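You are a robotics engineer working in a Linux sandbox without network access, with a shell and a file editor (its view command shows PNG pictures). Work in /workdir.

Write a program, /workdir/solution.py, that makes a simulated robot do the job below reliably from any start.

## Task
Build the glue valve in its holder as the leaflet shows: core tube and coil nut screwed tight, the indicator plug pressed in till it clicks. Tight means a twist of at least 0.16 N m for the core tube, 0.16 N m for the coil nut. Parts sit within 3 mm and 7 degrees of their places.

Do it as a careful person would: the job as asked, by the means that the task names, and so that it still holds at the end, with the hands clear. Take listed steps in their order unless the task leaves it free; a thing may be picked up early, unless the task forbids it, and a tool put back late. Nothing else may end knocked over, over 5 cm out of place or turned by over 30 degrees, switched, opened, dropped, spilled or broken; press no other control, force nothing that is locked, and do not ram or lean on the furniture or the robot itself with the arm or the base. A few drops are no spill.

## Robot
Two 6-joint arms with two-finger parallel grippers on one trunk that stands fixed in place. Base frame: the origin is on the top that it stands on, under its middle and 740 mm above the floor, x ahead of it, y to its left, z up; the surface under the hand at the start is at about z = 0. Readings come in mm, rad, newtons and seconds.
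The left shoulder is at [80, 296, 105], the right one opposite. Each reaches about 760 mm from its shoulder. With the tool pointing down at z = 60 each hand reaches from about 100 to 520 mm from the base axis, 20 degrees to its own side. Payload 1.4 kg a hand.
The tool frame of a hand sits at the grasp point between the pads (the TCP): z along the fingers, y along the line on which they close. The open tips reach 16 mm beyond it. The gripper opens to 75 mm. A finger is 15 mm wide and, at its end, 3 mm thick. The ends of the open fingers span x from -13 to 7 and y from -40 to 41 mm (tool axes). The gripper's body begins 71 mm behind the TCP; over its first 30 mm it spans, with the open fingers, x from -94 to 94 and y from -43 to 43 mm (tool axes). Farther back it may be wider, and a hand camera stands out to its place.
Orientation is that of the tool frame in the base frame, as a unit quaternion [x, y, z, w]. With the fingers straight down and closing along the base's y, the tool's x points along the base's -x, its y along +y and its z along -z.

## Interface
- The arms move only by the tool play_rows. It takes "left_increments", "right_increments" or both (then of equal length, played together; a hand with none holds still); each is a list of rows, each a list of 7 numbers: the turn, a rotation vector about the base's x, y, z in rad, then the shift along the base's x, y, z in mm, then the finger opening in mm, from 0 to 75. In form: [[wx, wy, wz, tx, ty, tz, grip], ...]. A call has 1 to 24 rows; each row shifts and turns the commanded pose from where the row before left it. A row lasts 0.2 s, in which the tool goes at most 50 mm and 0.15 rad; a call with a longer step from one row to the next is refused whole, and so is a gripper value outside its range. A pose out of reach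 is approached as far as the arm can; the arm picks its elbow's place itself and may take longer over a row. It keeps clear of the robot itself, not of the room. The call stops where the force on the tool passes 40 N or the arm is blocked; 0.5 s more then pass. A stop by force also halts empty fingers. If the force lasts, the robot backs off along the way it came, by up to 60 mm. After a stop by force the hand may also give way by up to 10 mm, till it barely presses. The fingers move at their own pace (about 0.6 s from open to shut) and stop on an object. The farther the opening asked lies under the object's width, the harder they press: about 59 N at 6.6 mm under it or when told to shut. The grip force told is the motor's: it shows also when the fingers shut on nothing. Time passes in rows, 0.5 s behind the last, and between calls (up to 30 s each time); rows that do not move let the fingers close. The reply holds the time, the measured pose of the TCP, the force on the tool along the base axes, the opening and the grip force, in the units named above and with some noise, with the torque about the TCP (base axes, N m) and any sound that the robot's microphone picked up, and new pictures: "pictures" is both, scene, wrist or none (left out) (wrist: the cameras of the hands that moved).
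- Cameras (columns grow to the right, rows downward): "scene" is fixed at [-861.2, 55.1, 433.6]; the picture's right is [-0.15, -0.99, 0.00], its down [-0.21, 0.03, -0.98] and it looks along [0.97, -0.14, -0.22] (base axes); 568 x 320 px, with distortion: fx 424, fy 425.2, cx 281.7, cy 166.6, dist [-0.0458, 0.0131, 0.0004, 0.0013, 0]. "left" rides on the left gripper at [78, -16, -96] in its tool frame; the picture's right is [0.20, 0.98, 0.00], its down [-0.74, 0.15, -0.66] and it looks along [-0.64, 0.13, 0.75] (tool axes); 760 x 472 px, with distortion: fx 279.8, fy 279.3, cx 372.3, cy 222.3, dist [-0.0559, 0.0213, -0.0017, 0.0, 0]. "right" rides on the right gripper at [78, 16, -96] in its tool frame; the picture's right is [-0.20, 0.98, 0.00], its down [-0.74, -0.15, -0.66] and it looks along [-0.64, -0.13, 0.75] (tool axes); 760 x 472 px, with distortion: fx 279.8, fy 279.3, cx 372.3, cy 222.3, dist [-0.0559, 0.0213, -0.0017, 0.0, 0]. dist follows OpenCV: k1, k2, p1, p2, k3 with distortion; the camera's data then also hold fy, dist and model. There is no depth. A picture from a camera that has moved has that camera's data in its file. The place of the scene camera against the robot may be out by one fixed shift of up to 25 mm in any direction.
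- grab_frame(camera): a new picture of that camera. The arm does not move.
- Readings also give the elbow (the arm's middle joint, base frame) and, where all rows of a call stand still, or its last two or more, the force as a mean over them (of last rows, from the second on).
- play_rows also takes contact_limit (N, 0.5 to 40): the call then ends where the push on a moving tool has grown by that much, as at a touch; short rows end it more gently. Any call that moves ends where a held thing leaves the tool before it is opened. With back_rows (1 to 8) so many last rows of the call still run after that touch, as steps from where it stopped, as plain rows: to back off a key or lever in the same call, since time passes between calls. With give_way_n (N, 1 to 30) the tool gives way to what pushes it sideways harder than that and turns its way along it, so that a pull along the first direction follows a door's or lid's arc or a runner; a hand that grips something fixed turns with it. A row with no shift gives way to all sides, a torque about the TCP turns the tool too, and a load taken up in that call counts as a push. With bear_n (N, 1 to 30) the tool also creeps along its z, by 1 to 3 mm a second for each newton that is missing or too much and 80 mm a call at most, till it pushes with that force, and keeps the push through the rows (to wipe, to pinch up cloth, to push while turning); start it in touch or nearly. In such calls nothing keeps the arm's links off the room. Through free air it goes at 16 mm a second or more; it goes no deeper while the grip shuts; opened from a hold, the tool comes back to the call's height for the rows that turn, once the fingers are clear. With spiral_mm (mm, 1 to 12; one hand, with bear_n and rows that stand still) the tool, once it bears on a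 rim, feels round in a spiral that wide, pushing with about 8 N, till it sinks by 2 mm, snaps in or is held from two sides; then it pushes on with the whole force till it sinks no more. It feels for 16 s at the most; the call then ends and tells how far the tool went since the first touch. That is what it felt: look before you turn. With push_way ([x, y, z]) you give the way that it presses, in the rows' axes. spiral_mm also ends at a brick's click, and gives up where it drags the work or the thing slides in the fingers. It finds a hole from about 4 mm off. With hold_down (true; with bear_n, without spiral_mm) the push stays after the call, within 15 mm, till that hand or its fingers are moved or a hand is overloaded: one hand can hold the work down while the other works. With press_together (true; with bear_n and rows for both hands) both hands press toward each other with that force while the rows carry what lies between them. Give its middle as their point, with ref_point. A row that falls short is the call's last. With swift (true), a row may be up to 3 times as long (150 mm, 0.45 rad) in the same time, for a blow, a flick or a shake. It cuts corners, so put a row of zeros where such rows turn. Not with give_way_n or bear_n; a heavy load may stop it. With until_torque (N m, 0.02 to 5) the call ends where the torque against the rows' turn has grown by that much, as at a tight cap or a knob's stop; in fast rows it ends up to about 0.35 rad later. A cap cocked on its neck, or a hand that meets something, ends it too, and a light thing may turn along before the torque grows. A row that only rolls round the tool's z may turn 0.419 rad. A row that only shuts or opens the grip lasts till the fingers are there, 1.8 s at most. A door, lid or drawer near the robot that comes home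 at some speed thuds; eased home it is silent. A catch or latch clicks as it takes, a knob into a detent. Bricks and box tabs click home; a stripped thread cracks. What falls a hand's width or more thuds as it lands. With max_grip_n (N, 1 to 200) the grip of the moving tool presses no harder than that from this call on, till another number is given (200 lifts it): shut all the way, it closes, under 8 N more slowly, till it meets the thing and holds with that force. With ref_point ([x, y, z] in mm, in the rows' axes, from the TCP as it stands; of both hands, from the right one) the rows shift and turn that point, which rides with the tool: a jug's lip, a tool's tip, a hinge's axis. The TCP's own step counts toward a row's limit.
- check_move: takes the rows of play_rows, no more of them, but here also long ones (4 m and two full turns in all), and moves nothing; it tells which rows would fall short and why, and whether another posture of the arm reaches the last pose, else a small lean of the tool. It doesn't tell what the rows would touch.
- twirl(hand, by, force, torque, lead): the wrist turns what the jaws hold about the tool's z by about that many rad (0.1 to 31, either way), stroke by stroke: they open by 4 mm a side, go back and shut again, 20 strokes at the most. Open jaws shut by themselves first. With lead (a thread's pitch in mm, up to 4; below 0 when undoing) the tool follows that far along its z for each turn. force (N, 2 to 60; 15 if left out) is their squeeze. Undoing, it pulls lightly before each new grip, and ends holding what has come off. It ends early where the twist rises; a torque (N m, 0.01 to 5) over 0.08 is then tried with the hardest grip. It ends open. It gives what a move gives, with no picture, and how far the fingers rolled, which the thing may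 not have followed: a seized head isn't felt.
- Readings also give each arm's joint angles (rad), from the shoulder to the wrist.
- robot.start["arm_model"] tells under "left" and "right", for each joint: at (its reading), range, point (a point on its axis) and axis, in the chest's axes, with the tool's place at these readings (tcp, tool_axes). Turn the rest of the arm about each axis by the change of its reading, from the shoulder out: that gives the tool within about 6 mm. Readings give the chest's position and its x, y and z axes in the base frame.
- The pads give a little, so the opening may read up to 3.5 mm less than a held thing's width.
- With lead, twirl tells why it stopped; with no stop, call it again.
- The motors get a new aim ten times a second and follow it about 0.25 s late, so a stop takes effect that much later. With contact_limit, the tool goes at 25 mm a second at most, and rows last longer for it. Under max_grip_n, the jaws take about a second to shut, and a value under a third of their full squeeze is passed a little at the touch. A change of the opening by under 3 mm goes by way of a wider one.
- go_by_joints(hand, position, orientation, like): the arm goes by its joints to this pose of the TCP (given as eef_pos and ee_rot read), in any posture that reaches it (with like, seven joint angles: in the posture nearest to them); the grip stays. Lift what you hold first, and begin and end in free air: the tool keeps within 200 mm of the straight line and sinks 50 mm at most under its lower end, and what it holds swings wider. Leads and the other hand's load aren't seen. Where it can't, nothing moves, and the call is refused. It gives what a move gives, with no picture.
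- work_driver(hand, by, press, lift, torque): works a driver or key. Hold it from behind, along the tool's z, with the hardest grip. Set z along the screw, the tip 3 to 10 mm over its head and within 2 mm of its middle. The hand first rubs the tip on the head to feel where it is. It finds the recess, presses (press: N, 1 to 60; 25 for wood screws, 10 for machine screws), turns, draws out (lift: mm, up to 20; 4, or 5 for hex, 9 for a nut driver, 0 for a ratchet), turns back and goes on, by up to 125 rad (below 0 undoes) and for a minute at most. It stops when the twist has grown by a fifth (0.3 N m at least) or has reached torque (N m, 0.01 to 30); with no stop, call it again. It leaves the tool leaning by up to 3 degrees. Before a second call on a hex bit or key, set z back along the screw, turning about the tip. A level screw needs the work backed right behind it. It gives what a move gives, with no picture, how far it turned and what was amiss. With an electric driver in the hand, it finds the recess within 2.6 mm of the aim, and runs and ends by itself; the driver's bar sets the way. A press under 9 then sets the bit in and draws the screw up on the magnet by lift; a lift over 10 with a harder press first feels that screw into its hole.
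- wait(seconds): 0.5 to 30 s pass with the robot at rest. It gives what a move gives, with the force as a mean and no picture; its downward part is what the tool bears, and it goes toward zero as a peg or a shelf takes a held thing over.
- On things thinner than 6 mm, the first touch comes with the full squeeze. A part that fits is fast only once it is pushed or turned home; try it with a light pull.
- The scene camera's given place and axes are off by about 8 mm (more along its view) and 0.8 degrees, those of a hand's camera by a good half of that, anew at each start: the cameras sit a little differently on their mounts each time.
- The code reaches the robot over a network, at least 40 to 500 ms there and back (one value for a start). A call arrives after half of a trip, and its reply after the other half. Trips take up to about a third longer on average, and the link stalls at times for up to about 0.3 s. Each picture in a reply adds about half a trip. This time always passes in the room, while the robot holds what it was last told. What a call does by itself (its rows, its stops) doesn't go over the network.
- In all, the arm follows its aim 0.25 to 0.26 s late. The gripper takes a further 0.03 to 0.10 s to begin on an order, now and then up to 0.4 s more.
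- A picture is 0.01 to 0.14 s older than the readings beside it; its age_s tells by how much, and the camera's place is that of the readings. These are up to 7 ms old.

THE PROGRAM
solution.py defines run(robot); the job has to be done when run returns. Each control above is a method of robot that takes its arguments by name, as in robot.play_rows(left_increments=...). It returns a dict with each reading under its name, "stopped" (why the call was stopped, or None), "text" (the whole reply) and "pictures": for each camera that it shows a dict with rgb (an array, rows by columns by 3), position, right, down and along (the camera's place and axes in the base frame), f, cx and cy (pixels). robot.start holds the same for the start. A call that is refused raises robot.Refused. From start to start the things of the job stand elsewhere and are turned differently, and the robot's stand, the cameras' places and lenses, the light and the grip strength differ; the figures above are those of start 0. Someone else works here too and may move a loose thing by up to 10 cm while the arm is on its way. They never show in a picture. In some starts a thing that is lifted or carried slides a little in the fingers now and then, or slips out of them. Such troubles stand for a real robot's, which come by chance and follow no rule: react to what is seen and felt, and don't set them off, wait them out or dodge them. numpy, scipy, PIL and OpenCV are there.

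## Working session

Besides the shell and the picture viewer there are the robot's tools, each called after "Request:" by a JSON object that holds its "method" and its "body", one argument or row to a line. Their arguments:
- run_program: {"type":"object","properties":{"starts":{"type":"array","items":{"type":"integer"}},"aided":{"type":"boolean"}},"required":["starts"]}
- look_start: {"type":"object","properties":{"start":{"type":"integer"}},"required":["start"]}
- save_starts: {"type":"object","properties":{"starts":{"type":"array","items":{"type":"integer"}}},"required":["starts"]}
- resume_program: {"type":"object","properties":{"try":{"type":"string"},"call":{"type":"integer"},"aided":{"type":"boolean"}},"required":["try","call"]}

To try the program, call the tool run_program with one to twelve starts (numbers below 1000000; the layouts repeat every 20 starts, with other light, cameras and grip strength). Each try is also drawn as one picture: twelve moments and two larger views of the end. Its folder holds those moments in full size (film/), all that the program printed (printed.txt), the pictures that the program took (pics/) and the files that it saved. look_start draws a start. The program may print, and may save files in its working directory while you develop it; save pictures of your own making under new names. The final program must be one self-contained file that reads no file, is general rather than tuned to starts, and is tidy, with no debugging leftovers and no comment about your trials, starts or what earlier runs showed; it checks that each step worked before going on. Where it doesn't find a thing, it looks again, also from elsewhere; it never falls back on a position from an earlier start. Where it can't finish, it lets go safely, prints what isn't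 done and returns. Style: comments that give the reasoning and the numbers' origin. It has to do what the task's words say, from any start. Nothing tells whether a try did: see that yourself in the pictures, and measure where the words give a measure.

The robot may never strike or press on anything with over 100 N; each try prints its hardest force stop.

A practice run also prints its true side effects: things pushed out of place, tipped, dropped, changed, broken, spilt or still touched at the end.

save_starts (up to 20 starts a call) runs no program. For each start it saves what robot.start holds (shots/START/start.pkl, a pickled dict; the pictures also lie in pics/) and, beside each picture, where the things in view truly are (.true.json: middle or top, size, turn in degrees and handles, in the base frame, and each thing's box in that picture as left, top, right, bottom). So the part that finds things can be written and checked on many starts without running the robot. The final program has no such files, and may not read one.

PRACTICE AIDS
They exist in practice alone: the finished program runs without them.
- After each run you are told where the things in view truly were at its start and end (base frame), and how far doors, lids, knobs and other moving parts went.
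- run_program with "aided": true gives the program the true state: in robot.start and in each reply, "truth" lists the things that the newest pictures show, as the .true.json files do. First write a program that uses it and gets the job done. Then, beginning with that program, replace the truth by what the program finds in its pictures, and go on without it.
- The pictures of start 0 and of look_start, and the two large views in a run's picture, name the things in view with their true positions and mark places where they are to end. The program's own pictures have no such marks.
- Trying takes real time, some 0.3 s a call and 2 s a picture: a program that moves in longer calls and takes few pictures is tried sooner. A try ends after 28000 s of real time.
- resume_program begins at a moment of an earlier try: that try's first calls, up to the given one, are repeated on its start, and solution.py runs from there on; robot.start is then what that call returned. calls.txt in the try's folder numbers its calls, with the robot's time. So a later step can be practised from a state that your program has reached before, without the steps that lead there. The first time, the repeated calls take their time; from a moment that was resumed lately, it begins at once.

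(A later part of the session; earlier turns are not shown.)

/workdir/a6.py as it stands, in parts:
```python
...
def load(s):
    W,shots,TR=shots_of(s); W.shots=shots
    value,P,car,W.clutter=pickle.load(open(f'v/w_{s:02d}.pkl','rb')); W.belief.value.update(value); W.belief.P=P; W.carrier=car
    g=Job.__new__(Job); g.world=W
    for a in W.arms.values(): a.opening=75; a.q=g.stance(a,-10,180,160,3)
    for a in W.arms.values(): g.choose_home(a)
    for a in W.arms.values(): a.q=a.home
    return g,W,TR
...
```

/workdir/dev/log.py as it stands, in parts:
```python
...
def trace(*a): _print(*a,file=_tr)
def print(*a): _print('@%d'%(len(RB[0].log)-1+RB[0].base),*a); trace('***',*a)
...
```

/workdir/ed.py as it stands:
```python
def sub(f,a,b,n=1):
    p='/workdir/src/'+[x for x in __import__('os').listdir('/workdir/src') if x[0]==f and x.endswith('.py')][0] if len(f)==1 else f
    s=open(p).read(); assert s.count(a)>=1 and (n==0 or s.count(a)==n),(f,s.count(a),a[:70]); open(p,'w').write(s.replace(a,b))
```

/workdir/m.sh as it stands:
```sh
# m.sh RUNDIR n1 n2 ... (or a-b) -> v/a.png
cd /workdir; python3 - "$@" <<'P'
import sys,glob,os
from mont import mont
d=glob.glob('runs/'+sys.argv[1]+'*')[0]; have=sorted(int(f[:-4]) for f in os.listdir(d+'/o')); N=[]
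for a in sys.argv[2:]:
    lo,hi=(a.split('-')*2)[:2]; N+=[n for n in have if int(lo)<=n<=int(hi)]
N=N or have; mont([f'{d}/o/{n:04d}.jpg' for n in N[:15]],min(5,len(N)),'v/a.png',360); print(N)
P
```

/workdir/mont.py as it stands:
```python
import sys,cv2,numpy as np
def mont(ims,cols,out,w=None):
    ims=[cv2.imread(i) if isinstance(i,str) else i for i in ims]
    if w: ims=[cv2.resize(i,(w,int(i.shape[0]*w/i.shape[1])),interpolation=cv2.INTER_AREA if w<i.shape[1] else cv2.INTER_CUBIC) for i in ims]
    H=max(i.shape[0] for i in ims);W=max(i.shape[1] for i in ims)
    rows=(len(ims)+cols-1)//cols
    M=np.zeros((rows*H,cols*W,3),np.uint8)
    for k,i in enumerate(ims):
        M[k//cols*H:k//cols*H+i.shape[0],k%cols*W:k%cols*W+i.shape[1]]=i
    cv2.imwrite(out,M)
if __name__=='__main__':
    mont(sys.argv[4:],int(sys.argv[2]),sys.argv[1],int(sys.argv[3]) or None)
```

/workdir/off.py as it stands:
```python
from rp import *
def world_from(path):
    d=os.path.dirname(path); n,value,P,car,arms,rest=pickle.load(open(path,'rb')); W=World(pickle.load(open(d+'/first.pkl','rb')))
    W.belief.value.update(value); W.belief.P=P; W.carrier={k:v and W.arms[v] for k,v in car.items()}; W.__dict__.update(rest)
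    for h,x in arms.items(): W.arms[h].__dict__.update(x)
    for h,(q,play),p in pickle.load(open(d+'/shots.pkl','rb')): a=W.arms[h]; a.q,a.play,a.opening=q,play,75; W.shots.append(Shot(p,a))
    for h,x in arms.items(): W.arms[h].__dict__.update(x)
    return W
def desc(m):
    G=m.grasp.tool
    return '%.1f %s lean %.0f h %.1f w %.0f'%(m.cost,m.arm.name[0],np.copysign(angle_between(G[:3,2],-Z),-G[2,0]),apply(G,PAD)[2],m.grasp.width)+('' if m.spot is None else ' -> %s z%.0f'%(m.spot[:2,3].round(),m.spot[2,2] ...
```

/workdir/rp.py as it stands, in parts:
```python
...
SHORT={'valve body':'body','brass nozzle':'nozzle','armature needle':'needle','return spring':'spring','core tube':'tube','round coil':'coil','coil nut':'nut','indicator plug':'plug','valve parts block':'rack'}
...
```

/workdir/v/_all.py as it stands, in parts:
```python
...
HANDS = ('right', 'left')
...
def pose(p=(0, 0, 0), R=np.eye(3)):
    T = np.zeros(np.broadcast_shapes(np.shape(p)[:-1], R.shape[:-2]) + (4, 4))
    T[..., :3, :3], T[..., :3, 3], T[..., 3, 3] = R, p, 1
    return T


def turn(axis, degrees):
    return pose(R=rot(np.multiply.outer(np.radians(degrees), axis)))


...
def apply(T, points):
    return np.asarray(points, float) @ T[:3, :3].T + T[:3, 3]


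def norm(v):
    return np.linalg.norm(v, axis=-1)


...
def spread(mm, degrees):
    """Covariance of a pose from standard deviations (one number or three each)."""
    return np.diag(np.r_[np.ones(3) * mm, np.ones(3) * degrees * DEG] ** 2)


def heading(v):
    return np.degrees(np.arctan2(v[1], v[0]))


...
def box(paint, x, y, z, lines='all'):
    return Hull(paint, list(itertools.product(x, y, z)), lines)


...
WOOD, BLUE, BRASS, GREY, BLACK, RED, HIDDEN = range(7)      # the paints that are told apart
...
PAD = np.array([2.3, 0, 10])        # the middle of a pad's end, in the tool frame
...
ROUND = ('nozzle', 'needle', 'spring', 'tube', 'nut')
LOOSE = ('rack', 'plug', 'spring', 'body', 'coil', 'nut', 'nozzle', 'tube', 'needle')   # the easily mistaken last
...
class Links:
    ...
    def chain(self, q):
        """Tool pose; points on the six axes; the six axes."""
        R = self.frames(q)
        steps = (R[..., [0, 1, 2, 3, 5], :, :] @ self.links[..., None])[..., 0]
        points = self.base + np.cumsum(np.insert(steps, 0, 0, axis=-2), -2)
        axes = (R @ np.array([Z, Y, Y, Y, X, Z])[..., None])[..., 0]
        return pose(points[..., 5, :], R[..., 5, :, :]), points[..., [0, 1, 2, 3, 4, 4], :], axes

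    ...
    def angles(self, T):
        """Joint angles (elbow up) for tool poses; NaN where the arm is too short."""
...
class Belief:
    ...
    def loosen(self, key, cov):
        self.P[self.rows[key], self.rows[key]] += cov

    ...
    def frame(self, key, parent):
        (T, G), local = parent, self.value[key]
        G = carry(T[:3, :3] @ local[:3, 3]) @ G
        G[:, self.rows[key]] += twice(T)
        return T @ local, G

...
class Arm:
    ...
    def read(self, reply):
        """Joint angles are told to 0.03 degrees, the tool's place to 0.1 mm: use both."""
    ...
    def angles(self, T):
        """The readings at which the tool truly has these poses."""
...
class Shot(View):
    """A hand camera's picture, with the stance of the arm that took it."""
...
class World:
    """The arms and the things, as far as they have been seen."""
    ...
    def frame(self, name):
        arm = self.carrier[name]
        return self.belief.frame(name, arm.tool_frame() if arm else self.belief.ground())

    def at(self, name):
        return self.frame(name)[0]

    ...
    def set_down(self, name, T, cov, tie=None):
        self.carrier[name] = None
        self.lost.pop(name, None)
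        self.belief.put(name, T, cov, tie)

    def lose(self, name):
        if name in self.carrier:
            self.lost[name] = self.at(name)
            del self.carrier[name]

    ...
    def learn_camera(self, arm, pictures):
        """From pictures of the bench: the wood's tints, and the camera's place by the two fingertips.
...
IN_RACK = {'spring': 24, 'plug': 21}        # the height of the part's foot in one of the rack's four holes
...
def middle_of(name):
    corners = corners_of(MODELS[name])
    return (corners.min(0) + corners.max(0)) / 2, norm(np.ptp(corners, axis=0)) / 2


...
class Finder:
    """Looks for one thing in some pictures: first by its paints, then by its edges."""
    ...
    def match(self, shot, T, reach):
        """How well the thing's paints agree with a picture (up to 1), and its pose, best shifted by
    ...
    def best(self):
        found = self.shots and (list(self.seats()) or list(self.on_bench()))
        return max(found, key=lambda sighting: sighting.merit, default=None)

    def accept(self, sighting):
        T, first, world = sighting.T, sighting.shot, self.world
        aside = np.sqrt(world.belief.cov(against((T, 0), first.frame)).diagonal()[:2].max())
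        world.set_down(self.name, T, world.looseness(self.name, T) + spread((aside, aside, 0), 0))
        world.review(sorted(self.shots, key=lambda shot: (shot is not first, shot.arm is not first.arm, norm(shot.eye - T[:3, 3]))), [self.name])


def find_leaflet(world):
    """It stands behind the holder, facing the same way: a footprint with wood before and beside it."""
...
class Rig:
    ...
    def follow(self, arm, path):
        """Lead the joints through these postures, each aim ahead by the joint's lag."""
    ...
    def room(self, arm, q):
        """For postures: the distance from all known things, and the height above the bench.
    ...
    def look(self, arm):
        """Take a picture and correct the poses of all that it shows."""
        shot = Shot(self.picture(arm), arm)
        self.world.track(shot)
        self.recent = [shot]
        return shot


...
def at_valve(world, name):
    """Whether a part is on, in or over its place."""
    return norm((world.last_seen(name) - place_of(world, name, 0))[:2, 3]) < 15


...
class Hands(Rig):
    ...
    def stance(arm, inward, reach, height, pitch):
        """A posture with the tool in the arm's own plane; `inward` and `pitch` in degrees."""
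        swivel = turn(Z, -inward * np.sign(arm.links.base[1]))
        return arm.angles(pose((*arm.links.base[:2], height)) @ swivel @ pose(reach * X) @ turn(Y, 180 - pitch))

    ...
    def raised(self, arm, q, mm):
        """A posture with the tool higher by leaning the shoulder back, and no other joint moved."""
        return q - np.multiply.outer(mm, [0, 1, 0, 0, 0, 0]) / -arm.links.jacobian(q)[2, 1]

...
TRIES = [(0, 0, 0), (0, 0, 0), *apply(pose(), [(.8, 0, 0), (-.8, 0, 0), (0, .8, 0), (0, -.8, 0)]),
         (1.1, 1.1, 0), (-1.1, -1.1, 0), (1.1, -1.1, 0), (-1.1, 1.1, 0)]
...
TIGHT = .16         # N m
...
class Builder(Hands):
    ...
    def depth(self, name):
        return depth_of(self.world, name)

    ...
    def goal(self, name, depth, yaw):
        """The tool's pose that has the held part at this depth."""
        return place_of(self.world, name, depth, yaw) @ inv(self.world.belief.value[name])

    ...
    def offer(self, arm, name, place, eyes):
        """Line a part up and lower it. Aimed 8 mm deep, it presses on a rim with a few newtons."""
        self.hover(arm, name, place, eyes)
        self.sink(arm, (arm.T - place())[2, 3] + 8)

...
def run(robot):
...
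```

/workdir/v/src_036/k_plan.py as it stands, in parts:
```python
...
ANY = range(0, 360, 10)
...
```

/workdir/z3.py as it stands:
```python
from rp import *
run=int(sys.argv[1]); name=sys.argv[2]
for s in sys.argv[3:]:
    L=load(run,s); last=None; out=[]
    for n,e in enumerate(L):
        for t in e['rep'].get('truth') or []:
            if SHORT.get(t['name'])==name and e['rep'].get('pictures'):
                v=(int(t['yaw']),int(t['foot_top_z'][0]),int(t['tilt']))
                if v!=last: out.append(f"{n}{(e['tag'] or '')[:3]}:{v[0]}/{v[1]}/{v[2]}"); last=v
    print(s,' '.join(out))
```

View /workdir/v/a.png

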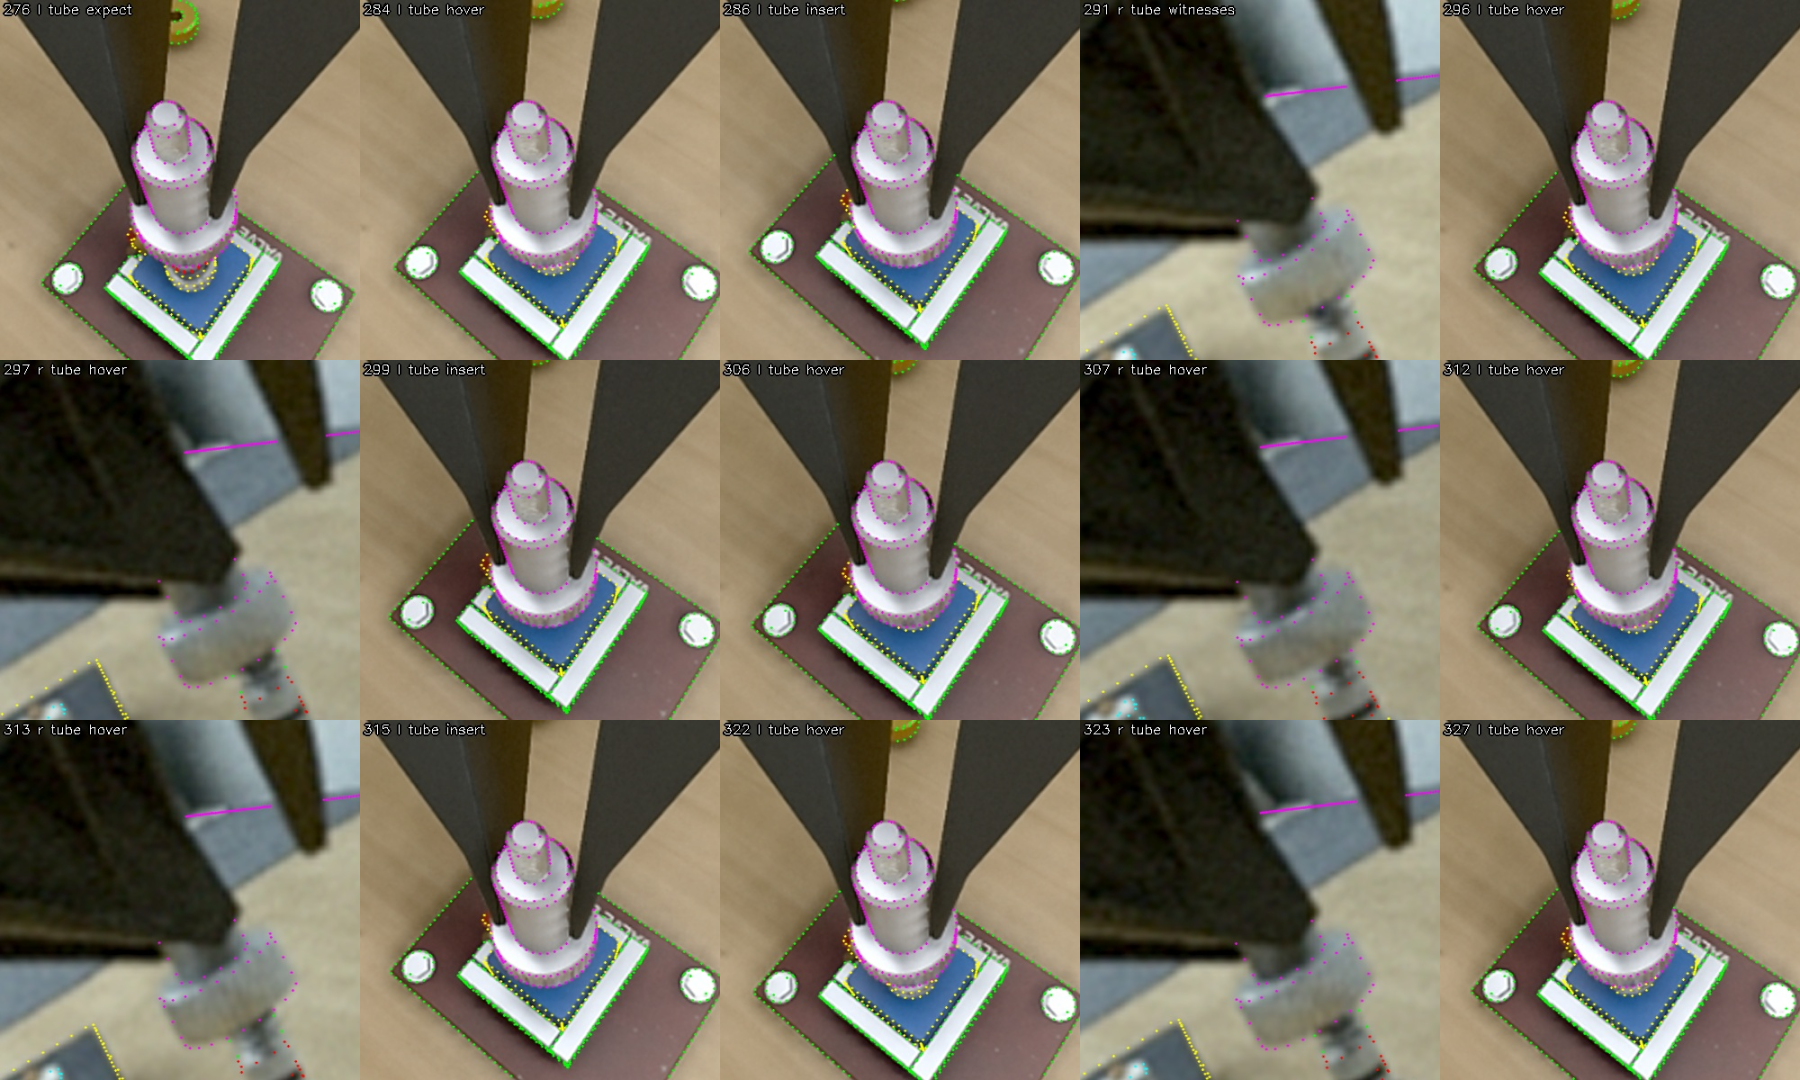

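```bash
cd /workdir; cat > a11.py <<'E'
from off import *
for d in sorted(glob.glob('runs/03[456]_*')):
    if not os.path.exists(d+'/ck_tube.pkl'): continue
    L=pickle.load(open(d+'/log.pkl','rb')); prev=None; out=''; first=True
    for n,e in enumerate(L):
        if 'world' not in e: continue
        V,car,eye,tool,text,name=e['world']
        if name!='tube' or 'tube' not in car or not car['tube'] or 'spring' not in car: continue
        mine=car['tube'] in e['rep']['pictures']
        if not mine: continue
        T=tool@V['tube']; axis=apply(V['body'],35.7*Z); top=apply(V['spring'],18*Z)-axis; o=apply(T,10*Z)-axis
        if text=='hover': prev=o
        if text=='insert' and prev is not None:
            if prev[2]>25:
                if first: out+=f" spring top {top[:2].round(1)} z{top[2]:.0f} needle top {(apply(V['needle'],48*Z)-axis)[:2].round(1)}\n     "; first=False
                out+=f" {prev[:2].round(1)}"+('OK' if o[2]<31 else f'x{(o-prev)[:2].round(1)}')
            prev=None
    print(d[5:],out)
E
python3 a11.py
```

```text
034_start0  spring top [-0.2 -0.3] z35 needle top [-0.6  0.6]
      [-0.   0.3]OK
034_start3  spring top [-2.6  0.3] z34 needle top [-1.2 -0. ]
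      [ 0.5 -0.3]x[ 0.7 -0.4] [ 0.1 -0. ]x[ 0.8 -0.9] [0.9 0.5]x[ 1.1 -0.6] [-0.6 -0.4]OK
034_start6  spring top [-0.2 -1.1] z35 needle top [-0.2 -0.8]
      [-0.4  0.2]OK
034_start8  spring top [-0.6 -0.9] z35 needle top [-0.4 -0.9]
      [0.1 0. ]OK
034_start9  spring top [-0.  -1.8] z35 needle top [-0.3 -1.2]
      [ 0.2 -0.4]OK
035_start1  spring top [ 1.1 -0.8] z37 needle top [1.  0.1]
      [ 0.1 -0.1]OK
035_start12  spring top [-0.1 -1.8] z34 needle top [-0.3 -1.1]
      [0.1 0.2]OK
035_start14  spring top [ 1.4 -2.1] z34 needle top [ 1.1 -1.1]
      [-0.3 -0.1]x[ 2.  -2.6] [-0.2  0. ]OK
035_start15  spring top [0.9 2.2] z35 needle top [0.9 1.5]
      [ 0.2 -0.1]OK
035_start16  spring top [-1.4  0.1] z34 needle top [-1.2 -0.1]
      [-0.3  0.3]OK
035_start2  spring top [1.5 2. ] z34 needle top [1.  1.1]
      [0.  0.1]OK
036_start18  spring top [0.5 1.6] z35 needle top [-0.1  1.4]
      [-0.2 -0.1]OK
036_start19  spring top [-1.4 -0.8] z34 needle top [-1.6 -0.6]
      [-0.3  0.3]OK
036_start25  spring top [ 1.5 -0.9] z34 needle top [ 0.9 -0.9]
      [-0.2 -0.2]x[3.  2.2] [-0.2 -0.1]x[2.4 1.3] [ 0.9 -0.4]x[2.6 2. ] [-0.9  0.1]x[3.  1.6] [-0.3  0.4]x[2.2 1.4] [-0.3 -0.9]x[2.2 1.7] [0.6 0.9]x[3.2 0.9] [-1.5 -1.1]x[2.7 1.9] [ 1.  -1.3]x[1.7 2.3] [-1.1  1. ]x[2.4 0. ] [-0.3 -0.3]x[2.3 1.5] [-0.4 -0.2]x[3.6 2. ] [ 0.5 -0.1]x[2.5 1.5] [-1.  -0.1]OK
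036_start26  spring top [-2.  -0.8] z34 needle top [-0.9 -0.3]
      [0.2 0.3]x[ 0.3 -0.9] [-0.1  0.3]x[-0.  -1.8] [0.5 0.3]x[-0.2 -2. ] [-0.7  0.1]x[ 0.8 -1.3] [-0.2  0.8]x[ 0.6 -1.8] [-0.3 -0.4]x[ 0.8 -1.3] [1.3 1.6]x[ 0.3 -2. ] [-1.  -0.7]x[ 0.8 -0.6] [ 0.7 -1.1]x[ 1.3 -1.8]
036_start27  spring top [1.7 1.4] z35 needle top [1.4 0.8]
      [ 0.  -0.1]OK
036_start30  spring top [-0.6  0.1] z35 needle top [ 0.1 -0.9]
      [-0.3  0.1]OK
036_start31  spring top [-0.1 -1.5] z35 needle top [ 0.4 -0.9]
      [0.2 0.2]OK
036_start32  spring top [-2.6 -0.7] z34 needle top [-1.4 -0.2]
      [-0.   0.5]OK
036_start33  spring top [ 0.3 -1.3] z38 needle top [ 0.4 -1.3]
      [ 0.1 -0. ]x[-0.3 -0.7] [0.2 0.2]x[-0.1 -0.8] [1.1 0.2]x[ 0.1 -0.3] [-0.6  0.5]x[ 0.3 -0.9] [-0.1  1. ]x[ 0.4 -0.2] [ 0.1 -0.6]x[-0.6 -1.3] [1.2 1. ]x[ 0.  -0.1] [-0.9 -0.9]OK
```

```bash
cd /workdir; cat > a12.py <<'E'
import re,glob,numpy as np,sys
T=[];F=[]
for d in sorted(glob.glob('runs/%s_*'%sys.argv[1])):
    for l in open(d+'/trace.txt'):
        m=re.match(r'find (\w+) (\d+) \(np.float64\(([-\d.]+)\), np.int64\((\d)\), array\(\[(.*?)\]\), np.float64\(([-\d.]+)\)\) \(\[(.*?)\], (\d+)',l)
        if not m: continue
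        p,t=(np.array([float(x) for x in m[k].split(',')]) for k in (5,7)); e=np.linalg.norm(p-t); up=float(m[6]); wrong=abs(np.degrees(np.arccos(up))-int(m[8]))>40
        if int(m[4])>1: (F if e>28 or abs(p[2]-t[2])>12 or wrong else T).append((float(m[3]),m[1],int(m[2]),d[5:],round(e),up))
print('true low',*sorted(T)[:16],sep='\n'); print('false high',*sorted(F)[::-1][:22],sep='\n')
E
python3 a12.py '03[56]'; python3 z3.py 036 coil 31 26 | cut -c1-900
```

```text
true low
(-0.27, 'needle', 16, '035_start12', 8, 0.0)
(-0.13, 'needle', 13, '036_start32', 10, 0.0)
(0.13, 'plug', 12, '035_start1', 6, 1.0)
(0.24, 'nut', 12, '035_start12', 12, 1.0)
(0.26, 'needle', 2, '036_start26', 8, 0.0)
(0.28, 'needle', 2, '036_start26', 9, 0.0)
(0.31, 'plug', 2, '035_start1', 4, 1.0)
(0.35, 'tube', 12, '036_start33', 4, 1.0)
(0.37, 'needle', 3, '036_start17', 5, 0.0)
(0.37, 'nozzle', 12, '035_start13', 4, 1.0)
(0.45, 'nozzle', 12, '036_start33', 3, 1.0)
(0.46, 'nozzle', 12, '036_start17', 4, 1.0)
(0.48, 'plug', 3, '035_start1', 4, 1.0)
(0.48, 'spring', 12, '036_start19', 17, 1.0)
(0.48, 'spring', 12, '036_start31', 2, 1.0)
(0.49, 'needle', 3, '035_start1', 3, 0.0)
false high
(2.26, 'rack', 12, '036_start30', 56, 1.0)
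(0.47, 'spring', 7, '035_start5', 125, 0.0)
(0.3, 'spring', 6, '035_start5', 114, 0.0)
(0.2, 'plug', 7, '036_start30', 21, 1.0)
(0.17, 'spring', 7, '035_start5', 112, 0.0)
(0.14, 'spring', 13, '035_start5', 150, 0.0)
(0.13, 'spring', 8, '035_start5', 105, 0.0)
(0.13, 'plug', 12, '036_start30', 36, 0.0)
(0.13, 'plug', 8, '036_start30', 21, 1.0)
(0.08, 'plug', 7, '036_start30', 22, 1.0)
(0.04, 'plug', 15, '036_start30', 37, 0.0)
(0.04, 'plug', 7, '036_start30', 22, 1.0)
(-0.01, 'spring', 14, '035_start5', 114, 0.0)
(-0.03, 'plug', 10, '036_start30', 30, 1.0)
(-0.1, 'spring', 8, '035_start5', 116, 0.0)
31 0:-50/0/0 506coi:-57/0/1 508coi:-57/25/1 511coi:-99/120/2 519coi:-98/104/0 522coi:-98/92/2 524coi:-97/66/0 557nut:-97/66/1 561nut:-97/66/0 577nut:-105/66/0 579nut:-97/66/1 584nut:-97/66/0 597nut:-103/66/0 599nut:-94/66/1 604nut:-94/66/0 655nut:-96/66/0 860plu:-95/66/1 862plu:-95/65/2 868plu:-95/66/0
26 0:-156/0/0 616coi:-156/26/0 620coi:-45/120/2 638coi:-44/104/0 641coi:-43/85/4 643coi:-44/66/1 647coi:-44/66/0 677nut:-44/66/1 681nut:-44/66/0 733nut:-45/66/0 947plu:-44/66/0
```

```bash
cd /workdir; cat > a13.py <<'E'
from off import *
d='runs/'+sys.argv[1]; L=pickle.load(open(d+'/log.pkl','rb')); lo,hi=map(int,sys.argv[2].split('-'))
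for n,e in enumerate(L):
    if 'world' not in e or not lo<=n<=hi: continue
    V,car,eye,tool,text,name=e['world']; t=[x for x in e['rep'].get('truth') or [] if x['name']=='round coil']
    if 'coil' not in car: continue
    T=tool@V['coil'] if car['coil'] else V['coil']
    print(n,list(e['rep']['pictures']),text,name,car['coil'],'believed %.1f'%((heading(T[:,0])-heading(V['holder'][:,0]))%360-180),'true',t and t[0]['yaw']+90,'tool %.1f'%heading(tool[:,1]))
E
python3 a13.py 036_start31 500-610; ./m.sh 036_start31 511-524 557-604
```

```text
504 ['right'] expect coil None believed 40.6 true 40.0 tool -169.2
506 ['right'] seize coil right believed 40.9 true 33.0 tool -169.3
508 ['right'] expect coil right believed 41.1 true 33.0 tool -169.2
511 ['right'] expect coil right believed -1.0 true -9.0 tool 149.6
514 ['left'] witnesses coil right believed -63.8 true -9.0 tool 107.5
519 ['right'] hover coil right believed -0.2 true -8.0 tool 150.5
520 ['left'] hover coil right believed -63.9 true -8.0 tool 107.6
522 ['right'] insert coil right believed -0.4 true -8.0 tool 150.5
524 ['right'] insert coil right believed 0.4 true -7.0 tool 151.2
534 ['right'] expect nut None believed -6.5 true -7.0 tool 95.7
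537 ['right'] expect nut None believed -6.5 true -7.0 tool 95.4
542 ['right'] expect nut None believed -6.5 true -7.0 tool 95.0
544 ['right'] seize nut None believed -6.5 true -7.0 tool 94.9
546 ['right'] expect nut None believed -6.5 true -7.0 tool 95.0
549 ['right'] expect nut None believed -6.6 true -7.0 tool 114.7
555 ['right'] hover nut None believed -6.6 true -7.0 tool 114.5
557 ['right'] insert nut None believed -6.5 true -7.0 tool 114.5
565 ['right'] lookout nut None believed -6.1 true -7.0 tool 121.5
569 ['right'] expect nut None believed -7.4 true -7.0 tool 144.4
572 ['right'] expect nut None believed -7.6 true -7.0 tool 142.8
575 ['right'] expect nut None believed -7.7 true -7.0 tool 142.4
577 ['right'] seize nut right believed -9.1 true -15.0 tool 142.4
579 ['right'] straighten nut right believed -0.7 true -7.0 tool 150.8
580 ['right'] straighten nut right believed -0.7 true -7.0 tool 150.7
584 ['right'] straighten nut None believed -5.3 true -7.0 tool 150.7
588 ['right'] expect nut None believed -7.3 true -7.0 tool 145.1
591 ['right'] expect nut None believed -7.5 true -7.0 tool 142.7
595 ['right'] expect nut None believed -7.6 true -7.0 tool 142.6
597 ['right'] seize nut right believed -9.1 true -13.0 tool 142.6
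599 ['right'] straighten nut right believed -0.6 true -4.0 tool 151.3
600 ['right'] straighten nut right believed -0.6 true -4.0 tool 151.3
604 ['right'] straighten nut None believed -2.9 true -4.0 tool 151.3
608 ['right'] reach nut None believed -3.4 true -4.0 tool -132.1
[511, 514, 519, 520, 522, 524, 557, 561, 565, 569, 572, 575, 577, 579, 580, 584, 588, 591, 595, 597, 599, 600, 604]
```

View /workdir/v/a.png

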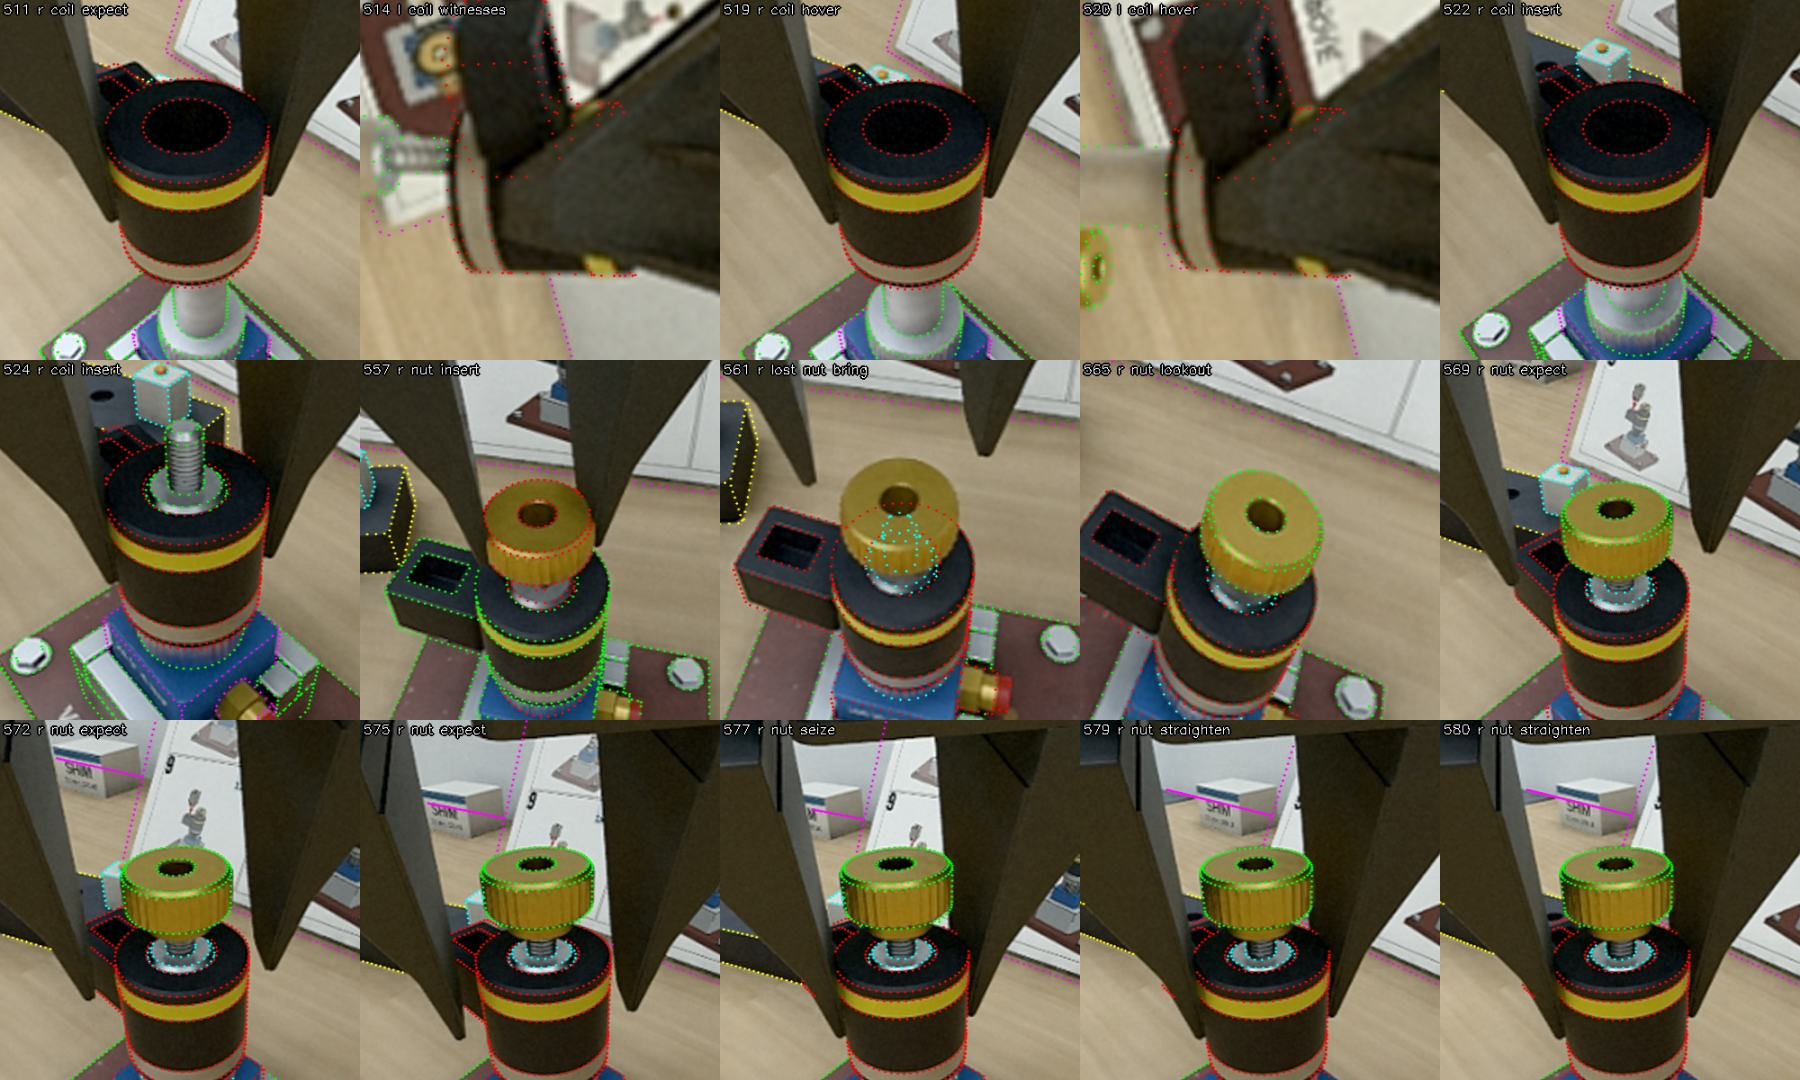

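```bash
cd /workdir; cat > a14.py <<'E'
from off import *
R=[]
for d in sorted(glob.glob('runs/03[3456]_*')):
    if not os.path.exists(d+'/ck_coil.pkl'): continue
    L=pickle.load(open(d+'/log.pkl','rb')); prev=None
    for n,e in enumerate(L):
        if 'world' not in e: continue
        V,car,eye,tool,text,name=e['world']; t=[x for x in e['rep'].get('truth') or [] if x['name']=='round coil']
        if 'coil' not in car or not t: continue
        a=(heading(tool[:,1])-t[0]['yaw'])%180
        if car['coil'] and prev and not prev[1]: R.append((round(prev[0],1),round(a,1),round(prev[2]-t[0]['yaw']),d[5:]))
        prev=a,car['coil'],t[0]['yaw']
for r in sorted(R): print(*r)
E
python3 a14.py
```

```text
10.4 10.4 0 035_start2
58.2 64.2 6 033_start4
58.5 65.7 7 036_start32
59.0 65.0 6 035_start12
59.4 67.4 8 036_start31
59.6 65.6 6 036_start31
59.8 67.8 8 034_start3
60.8 67.7 7 036_start31
62.1 67.7 6 036_start27
70.2 69.8 -1 036_start25
79.4 79.4 0 036_start33
80.9 80.9 0 034_start9
89.7 90.7 1 035_start1
90.6 90.2 0 034_start8
98.3 98.3 0 036_start18
98.7 99.7 1 035_start14
99.0 98.6 0 033_start4
99.5 99.5 0 035_start16
100.4 100.4 0 036_start26
101.0 101.0 0 034_start6
108.5 108.5 0 036_start19
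111.8 111.8 0 036_start30
117.9 117.5 0 035_start15
119.3 119.7 0 035_start16
119.6 111.6 -8 036_start33
122.4 119.6 -3 034_start0
```

```bash
cd /workdir; python3 - <<'E'
from ed import sub
# wrist motor, wall, homes
sub('i','''    """Balls along the upper arm, forearm and wrist; the links are up to 80 mm thick."""
    joints = arm.links.chain(q)[1]
''','''    """Balls along the upper arm and the forearm (up to 80 mm thick), the wrist and the motor that juts from it."""
    _, joints, axes = arm.links.chain(q)
''')
sub('i',"+ [joints[..., 4:5, :]], -2)","+ [joints[..., 4:5, :] - [[0], [60]] * axes[..., 4:5, :]], -2)")
sub('c',"box(HIDDEN, (-2000, 2000), (110, 300), (0, 2000))]","box(HIDDEN, (-2000, 2000), (100, 300), (0, 2000))]")
sub('l','''        homes = np.array([self.stance(arm, -outward, 210, 165, 3) for outward in (60, 75, 45, 30, 15)])
        arm.home = homes[np.minimum(self.room(arm, homes)[:, 0], 35).argmax()]
''','''        homes = np.array([self.stance(arm, -outward, 180, 160, 3) for outward in range(0, 61, 10)])
        arm.home = homes[np.cumprod(self.room(arm, homes[1:])[:, 0] > 30).sum()]
''')
sub('n',"arm.home = self.stance(arm, -10, 180, 160, 3)","arm.home = self.stance(arm, 0, 180, 160, 3)")
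sub('n',"for inward, far in (-10, 0), (25, 0), (60, 0), (60, 1), (25, 1), (-10, 1):","for inward, far in (0, 0), (30, 0), (60, 0), (60, 1), (30, 1), (0, 1):")
# rack
sub('h',"norm(apply(T, self.middle) - apply(other, self.middle)) < self.radius / 2","norm(apply(T, self.middle) - apply(other, self.middle)) < min(self.radius / 2, 15)")
# coil grasps
sub('k',"[(20, 35.8, ANY, 0), (34.5, 35.8, ANY, 4)]","[(20, 35.8, BESIDE_SOCKET, 0), (34.5, 35.8, ANY, 4)]")
sub('k',"ANY = range(0, 360, 10)\n","ANY = range(0, 360, 10)\nBESIDE_SOCKET = (*range(-20, 21, 10), *range(150, 211, 10))     # farther round, a closing finger meets it and turns the coil\n")
# end-to-end grasps
sub('k','''    """All ways to hold a part with the pads parallel to its axis, as a table.

    `tool` is the tool's pose in the part's frame. Grasps of one `kind` differ only by a turn
    about that axis. A thin part that lies is held by the very ends of the pads.
    """''','''    """All ways to hold a part, as a table.

    `tool` is the tool's pose in the part's frame. Grasps of one `kind` differ only by a turn
    about the part's axis. A thin part that lies is held by the very ends of the pads, and
    one that has rolled against something, as a last resort, from end to end.
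    """''')
sub('k','''                rows += [(tools[k], width, directions[k], kind, poor + back / 2 + 8 * risky[k]) for k in np.flatnonzero(free)]
    return np.rec.array(rows, [('tool', float, (4, 4)), ('width', float), ('direction', float), ('kind', int), ('poor', float)])''',
'''                rows += [(tools[k], width, kind, poor + back / 2 + 8 * risky[k]) for k in np.flatnonzero(free)]
    length = 2 * middle_of(name)[0][2]
    for way in (90, -90) * (name in ROUND and length < 60):
        rows += [(tool, length, -1, 25) for tool in pose(length / 2 * Z) @ turn(Z, ANY) @ turn(X, way) @ pose(-PAD - 2 * Z)]
    return np.rec.array(rows, [('tool', float, (4, 4)), ('width', float), ('kind', int), ('poor', float)])''')
sub('k',"tilts = (-90,) if self.name in ('nozzle', 'needle') else (0,) if T[2, 2] > -.7 else (-90, 90)",
"upright = T[2, 2] > .7\n            tilts = (-90,) if self.name in ('nozzle', 'needle') else (0,) if upright else (0, -90) if T[2, 2] > -.7 else (-90, 90)")
sub('g','''        held = self.belief.value[name]
        lever = held[:3, 2] * (held[:3, 2] @ (PAD - held[:3, 3]))
''','''        held = self.belief.value[name]
        if abs(held[1, 2]) > .7:            # from end to end
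            return self.belief.loosen(name, spread(1, 2))
        lever = held[:3, 2] * (held[:3, 2] @ (PAD - held[:3, 3]))
''')
# tight
sub('m',"tight = lambda: twists[-1] > aim or min(twists[-5:]) > TIGHT + .02","tight = lambda: twists[-1] > aim or min(twists[-2:]) > 2 * TIGHT or min(twists[-5:]) > TIGHT + .02")
# stir
sub('m','''    def offer_corner(self''','''    def stir(self, arm, place):
        """On its needle the spring flops up to 3 mm aside, and the tube may land on it. Led round twice
        in a circle that wide, it drags the spring to the end of its play and then slips over it."""
        share = np.linspace(0, 1, 25)
        circle = turn(Z, 900 * share)[:, :3, 0] * np.minimum(3, 24 * np.minimum(share, 1 - share))[:, None]
        self.follow(arm, self.raised(arm, arm.angles(pose(circle) @ place), -7)) 

    def offer_corner(self''')
sub('m',"self.raised(arm, arm.angles(pose(circle) @ place), -7)) \n","arm.angles(pose(circle - 7 * Z) @ place))\n")
sub('m','''                    self.offer(arm, name, lambda: pose(aside) @ self.goal(name, gate, yaw), eyes)
                self.look(arm)
''','''                    self.offer(arm, name, lambda: pose(aside) @ self.goal(name, gate, yaw), eyes)
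                if gate < 0 and self.depth(name) < gate + 4:
                    self.stir(arm, self.goal(name, gate, yaw))
                self.look(arm)
''')
E
grep -n "direction" src/k_plan.py; grep -n "def catch_up" -A16 src/n_task.py
```

```text
10:    (or on its thread). seat: it ends. grips: (height of the pads on it, its width there, directions,
65:    for height, width, directions, poor in STEPS[name].grips:
68:                tools = pose(height * Z) @ turn(Z, directions) @ turn(Y, 180 - lean) @ pose(-PAD - back * Z)
35:    def catch_up(self, name):
36-        """Find again whatever has been moved or has fallen, first within 150 mm of where it was.
37-
38-        The part in work may have landed in the valve. Other things can wait till their turn.
39-        """
40-        world = self.world
41-        for thing in filter(world.lost.__contains__, LOOSE):
42-            with contextlib.suppress(Trouble):
43-                if not (thing == name and at_valve(world, name) and self.inspect(name)):
44-                    self.find(thing, world.lost[thing][:2, 3], 150, self.recent, 10)
45-        if name in world.lost:
46-            self.find(name, world.at('holder')[:2, 3], 450, self.recent, 24)
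47-
48-    def bring(self, name, failed):
49-        """Take a part and put it into the valve, or down where it can be taken better."""
50-        move = Planner(self.world, name).plan(failed)
51-        failed.append(move)
```

```bash
cd /workdir; python3 - <<'E'
from ed import sub
sub('m','''        for gate in step.gates:
            for k, aside in enumerate(TRIES):''','''        for gate, past in step.gates:
            for k, aside in enumerate(TRIES):''')
sub('m','''                if gate < 0 and self.depth(name) < gate + 4:''','''                if gate < 0 and self.depth(name) < past:''')
sub('m',"if self.depth(name) > gate + min(2.5, step.lead / 2.3) or","if self.depth(name) > past or")
sub('k','''    Depths count down from there. clear: it passes over what is built so far. gates: it has to be
    lined up. lead:''','''    Depths count down from there. clear: it passes over what is built so far. gates: it has to be
    lined up, and it is through. lead:''')
sub('k',"squeeze=30, gates=(0,)):","squeeze=30, gates=((0, 2.5),)):")
sub('k',"gates=(-24, 0)),","gates=((-24, -20), (0, 2.5))),")
sub('k',"(25.5, 12.9, ANY, 2), (13, 7.2, ANY, 4)]),","(25.5, 12.9, ANY, 2), (13, 7.2, ANY, 4)],\n                   gates=((0, 1.5),)),")
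sub('n','''        world = self.world
        for thing in filter(world.lost.__contains__, LOOSE):''','''        world = self.world
        if name in IN_RACK and not at_valve(world, name):
            world.lose('rack')
        for thing in filter(world.lost.__contains__, LOOSE):''')
E
grep -n "def survey" -A12 lib.py ld.py | head -30; cat > a15.py <<'E'
from off import *
import rp
from multiprocessing import Pool
def one(run):
    cv2.setNumThreads(1)
    L=pickle.load(open(f'{run}/log.pkl','rb'))[:60]; first=pickle.load(open(f'{run}/first.pkl','rb')); W=World(first); P={h:[] for h in HANDS}; TR={}
    for e in L[1:]:
        r=e['rep']
        for t in r.get('truth') or []: TR.setdefault(SHORT.get(t['name'],t['name']),t)
        for a in W.arms.values(): a.read(r)
        for h,p in r.get('pictures',{}).items():
            if len(P[h])<6: p={**p,'rgb':cv2.imdecode(p['rgb'],1)}; P[h].append(p); W.shots.append(Shot(p,W.arms[h]))
        if len(W.shots)==12: break
    for h in HANDS: W.learn_camera(W.arms[h],P[h])
    out=run[5:]+':'
    for n in ['holder',*(sys.argv[2].split(',') if len(sys.argv)>2 else LOOSE)]:
        F=Finder(W,n,W.shots,*(((350,0),450) if n=='holder' else (W.at('holder')[:2,3],450)))
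        if not (B:=F.best()): out+=f' {n} NONE'; continue
        ok=B.views>1 and B.usual
        if ok: F.accept(B)
        if n=='holder': W.set_down('leaflet',find_leaflet(W),spread(1,1)); continue
        e=norm(apply(W.at(n) if ok else B.T,F.middle)-TR[n]['centre']) if n in TR else 999
        out+=f' {n[:4]}{B.views}'+('' if ok else '?')+(f'({B.merit:.1f})' if B.merit<.6 else '')+(f' BAD({e:.0f})' if e>20 else '')
    print(out,flush=True)
if __name__=='__main__': Pool(2).map(one,sorted(glob.glob('runs/'+sys.argv[1])),1)
E
time python3 a15.py '03[56]_*' rack,plug,spring
```

```text
lib.py:7:def survey(s): return load(8 if s<10 else 9,s)
lib.py-8-def draw(view,things,hiding=(),pad=14,size=420,text=None,gamma=.75):
lib.py-9-    U=[view.outline(m,T,[t for j,t in enumerate(things) if j!=i]+list(hiding),2.5)[1] for i,(m,T) in enumerate(things)]
lib.py-10-    u=np.vstack(U)
lib.py-11-    if not len(u): u=np.array([[0,0],view.size])
lib.py-12-    c=(u.min(0)+u.max(0))/2; r=int((u.max(0)-u.min(0)).max()/2+pad); k=size/(2*r); lo=c.astype(int)-r
lib.py-13-    M=np.array([[k,0,(.5-lo[0])*k-.5],[0,k,(.5-lo[1])*k-.5]])
lib.py-14-    im=cv2.warpAffine(np.ascontiguousarray(view.rgb[:,:,::-1]),M,(size,size),flags=cv2.INTER_CUBIC); im=(255*(im/255.)**gamma).astype(np.uint8)
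lib.py-15-    for uu,c in zip(U,[(0,255,0),(255,0,255),(0,255,255),(255,255,0),(0,0,255)]*4):
lib.py-16-        for p in (uu-lo+.5)*k-.5: cv2.circle(im,(int(round(p[0]*4)),int(round(p[1]*4))),3,c,-1,cv2.LINE_AA,2)
lib.py-17-    im=cv2.rotate(im,cv2.ROTATE_180)
lib.py-18-    if text: cv2.putText(im,str(text),(3,15),0,.5,(0,0,0),3); cv2.putText(im,str(text),(3,15),0,.5,(255,255,255),1)
lib.py-19-    return im
035_start12: rack3 plug3 spri3
035_start1: rack3 plug3 spri3(0.4)
035_start13: rack3 plug3 spri3
035_start14: rack3 plug3 spri3(0.5)
035_start15: rack3 plug3 spri3(0.5)
035_start16: rack3 plug3 spri3(0.5)
035_start2: rack3 plug3 spri3(0.5)
035_start5: rack3 plug3 spri3
036_start18: rack3 plug3 spri3(0.5)
036_start17: rack3 plug3 spri3(0.6)
036_start19: rack3 plug3 spri3(0.5)
036_start25: rack3 plug3 spri3
036_start27: rack3 plug3 spri3(0.5)
036_start26: rack3 plug3 spri3(0.5)
036_start31: rack3 plug3 spri3(0.5)
036_start30: rack3 plug3 spri3(0.5)
036_start33: rack3 plug3 spri3
036_start32: rack3 plug3 spri3(0.5)
real	3m55.213s
user	7m23.830s
sys	0m21.960s
```

```bash
cd /workdir && ls && wc -l src/*.py && cat b.sh mk.py && ls runs | tail -15
```

```text
a1.py
a10.py
a11.py
a12.py
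a13.py
a14.py
a15.py
a2.py
a3.py
a4.py
a5.py
a6.py
a7.py
a8.py
a9.py
b.sh
dev
ed.py
ld.py
lib.py
m.sh
mk.py
mont.py
obs.py
off.py
pics
rp.py
runs
shapes.py
shots
solution.py
src
start0
t1.py
t10.py
t11.py
t2.py
t3.py
t4.py
t5.py
t6.py
t7.py
t8.py
t9.py
tab.py
trace.txt
u1.py
u10.py
u11.py
u12.py
u13.py
u14.py
u15.py
u16.py
u2.py
u3.py
u4.py
u5.py
u6.py
u7.py
u8.py
u9.py
v
w1.py
w2.py
w3.py
w4.py
w5.py
w6.py
w7.py
w8.py
w9.py
x1.py
x2.py
x3.py
x4.py
x5.py
x6.py
y1.py
y2.py
y3.py
y4.py
y5.py
y6.py
y7.py
z1.py
z2.py
z3.py
z4.py
z5.py
z6.py
z7.py
z8.py
    98 src/a_head.py
   115 src/b_solids.py
    88 src/c_models.py
   152 src/d_view.py
    76 src/e_links.py
   141 src/f_belief.py
   252 src/g_world.py
   174 src/h_find.py
    71 src/i_room.py
   183 src/j_motion.py
   213 src/k_plan.py
   173 src/l_handle.py
   281 src/m_build.py
   140 src/n_task.py
  2157 total
cd /workdir; python3 mk.py dev/log.py dev/common.py dev/${1:-e2}.py
import glob,sys
def source(skip=()):
    return ''.join(open(f).read() for f in sorted(glob.glob('/workdir/src/[a-z]_*.py')) if f.split('/')[-1][0] not in skip)
if __name__=='__main__':
    s=source()
    for f in sys.argv[1:]: s+='\n\n'+open(f).read()
    compile(s,'solution.py','exec'); open('/workdir/solution.py','w').write(s); print(s.count('\n'),'lines')
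035_start14
035_start15
035_start16
035_start2
035_start5
036_start17
036_start18
036_start19
036_start25
036_start26
036_start27
036_start30
036_start31
036_start32
036_start33
```

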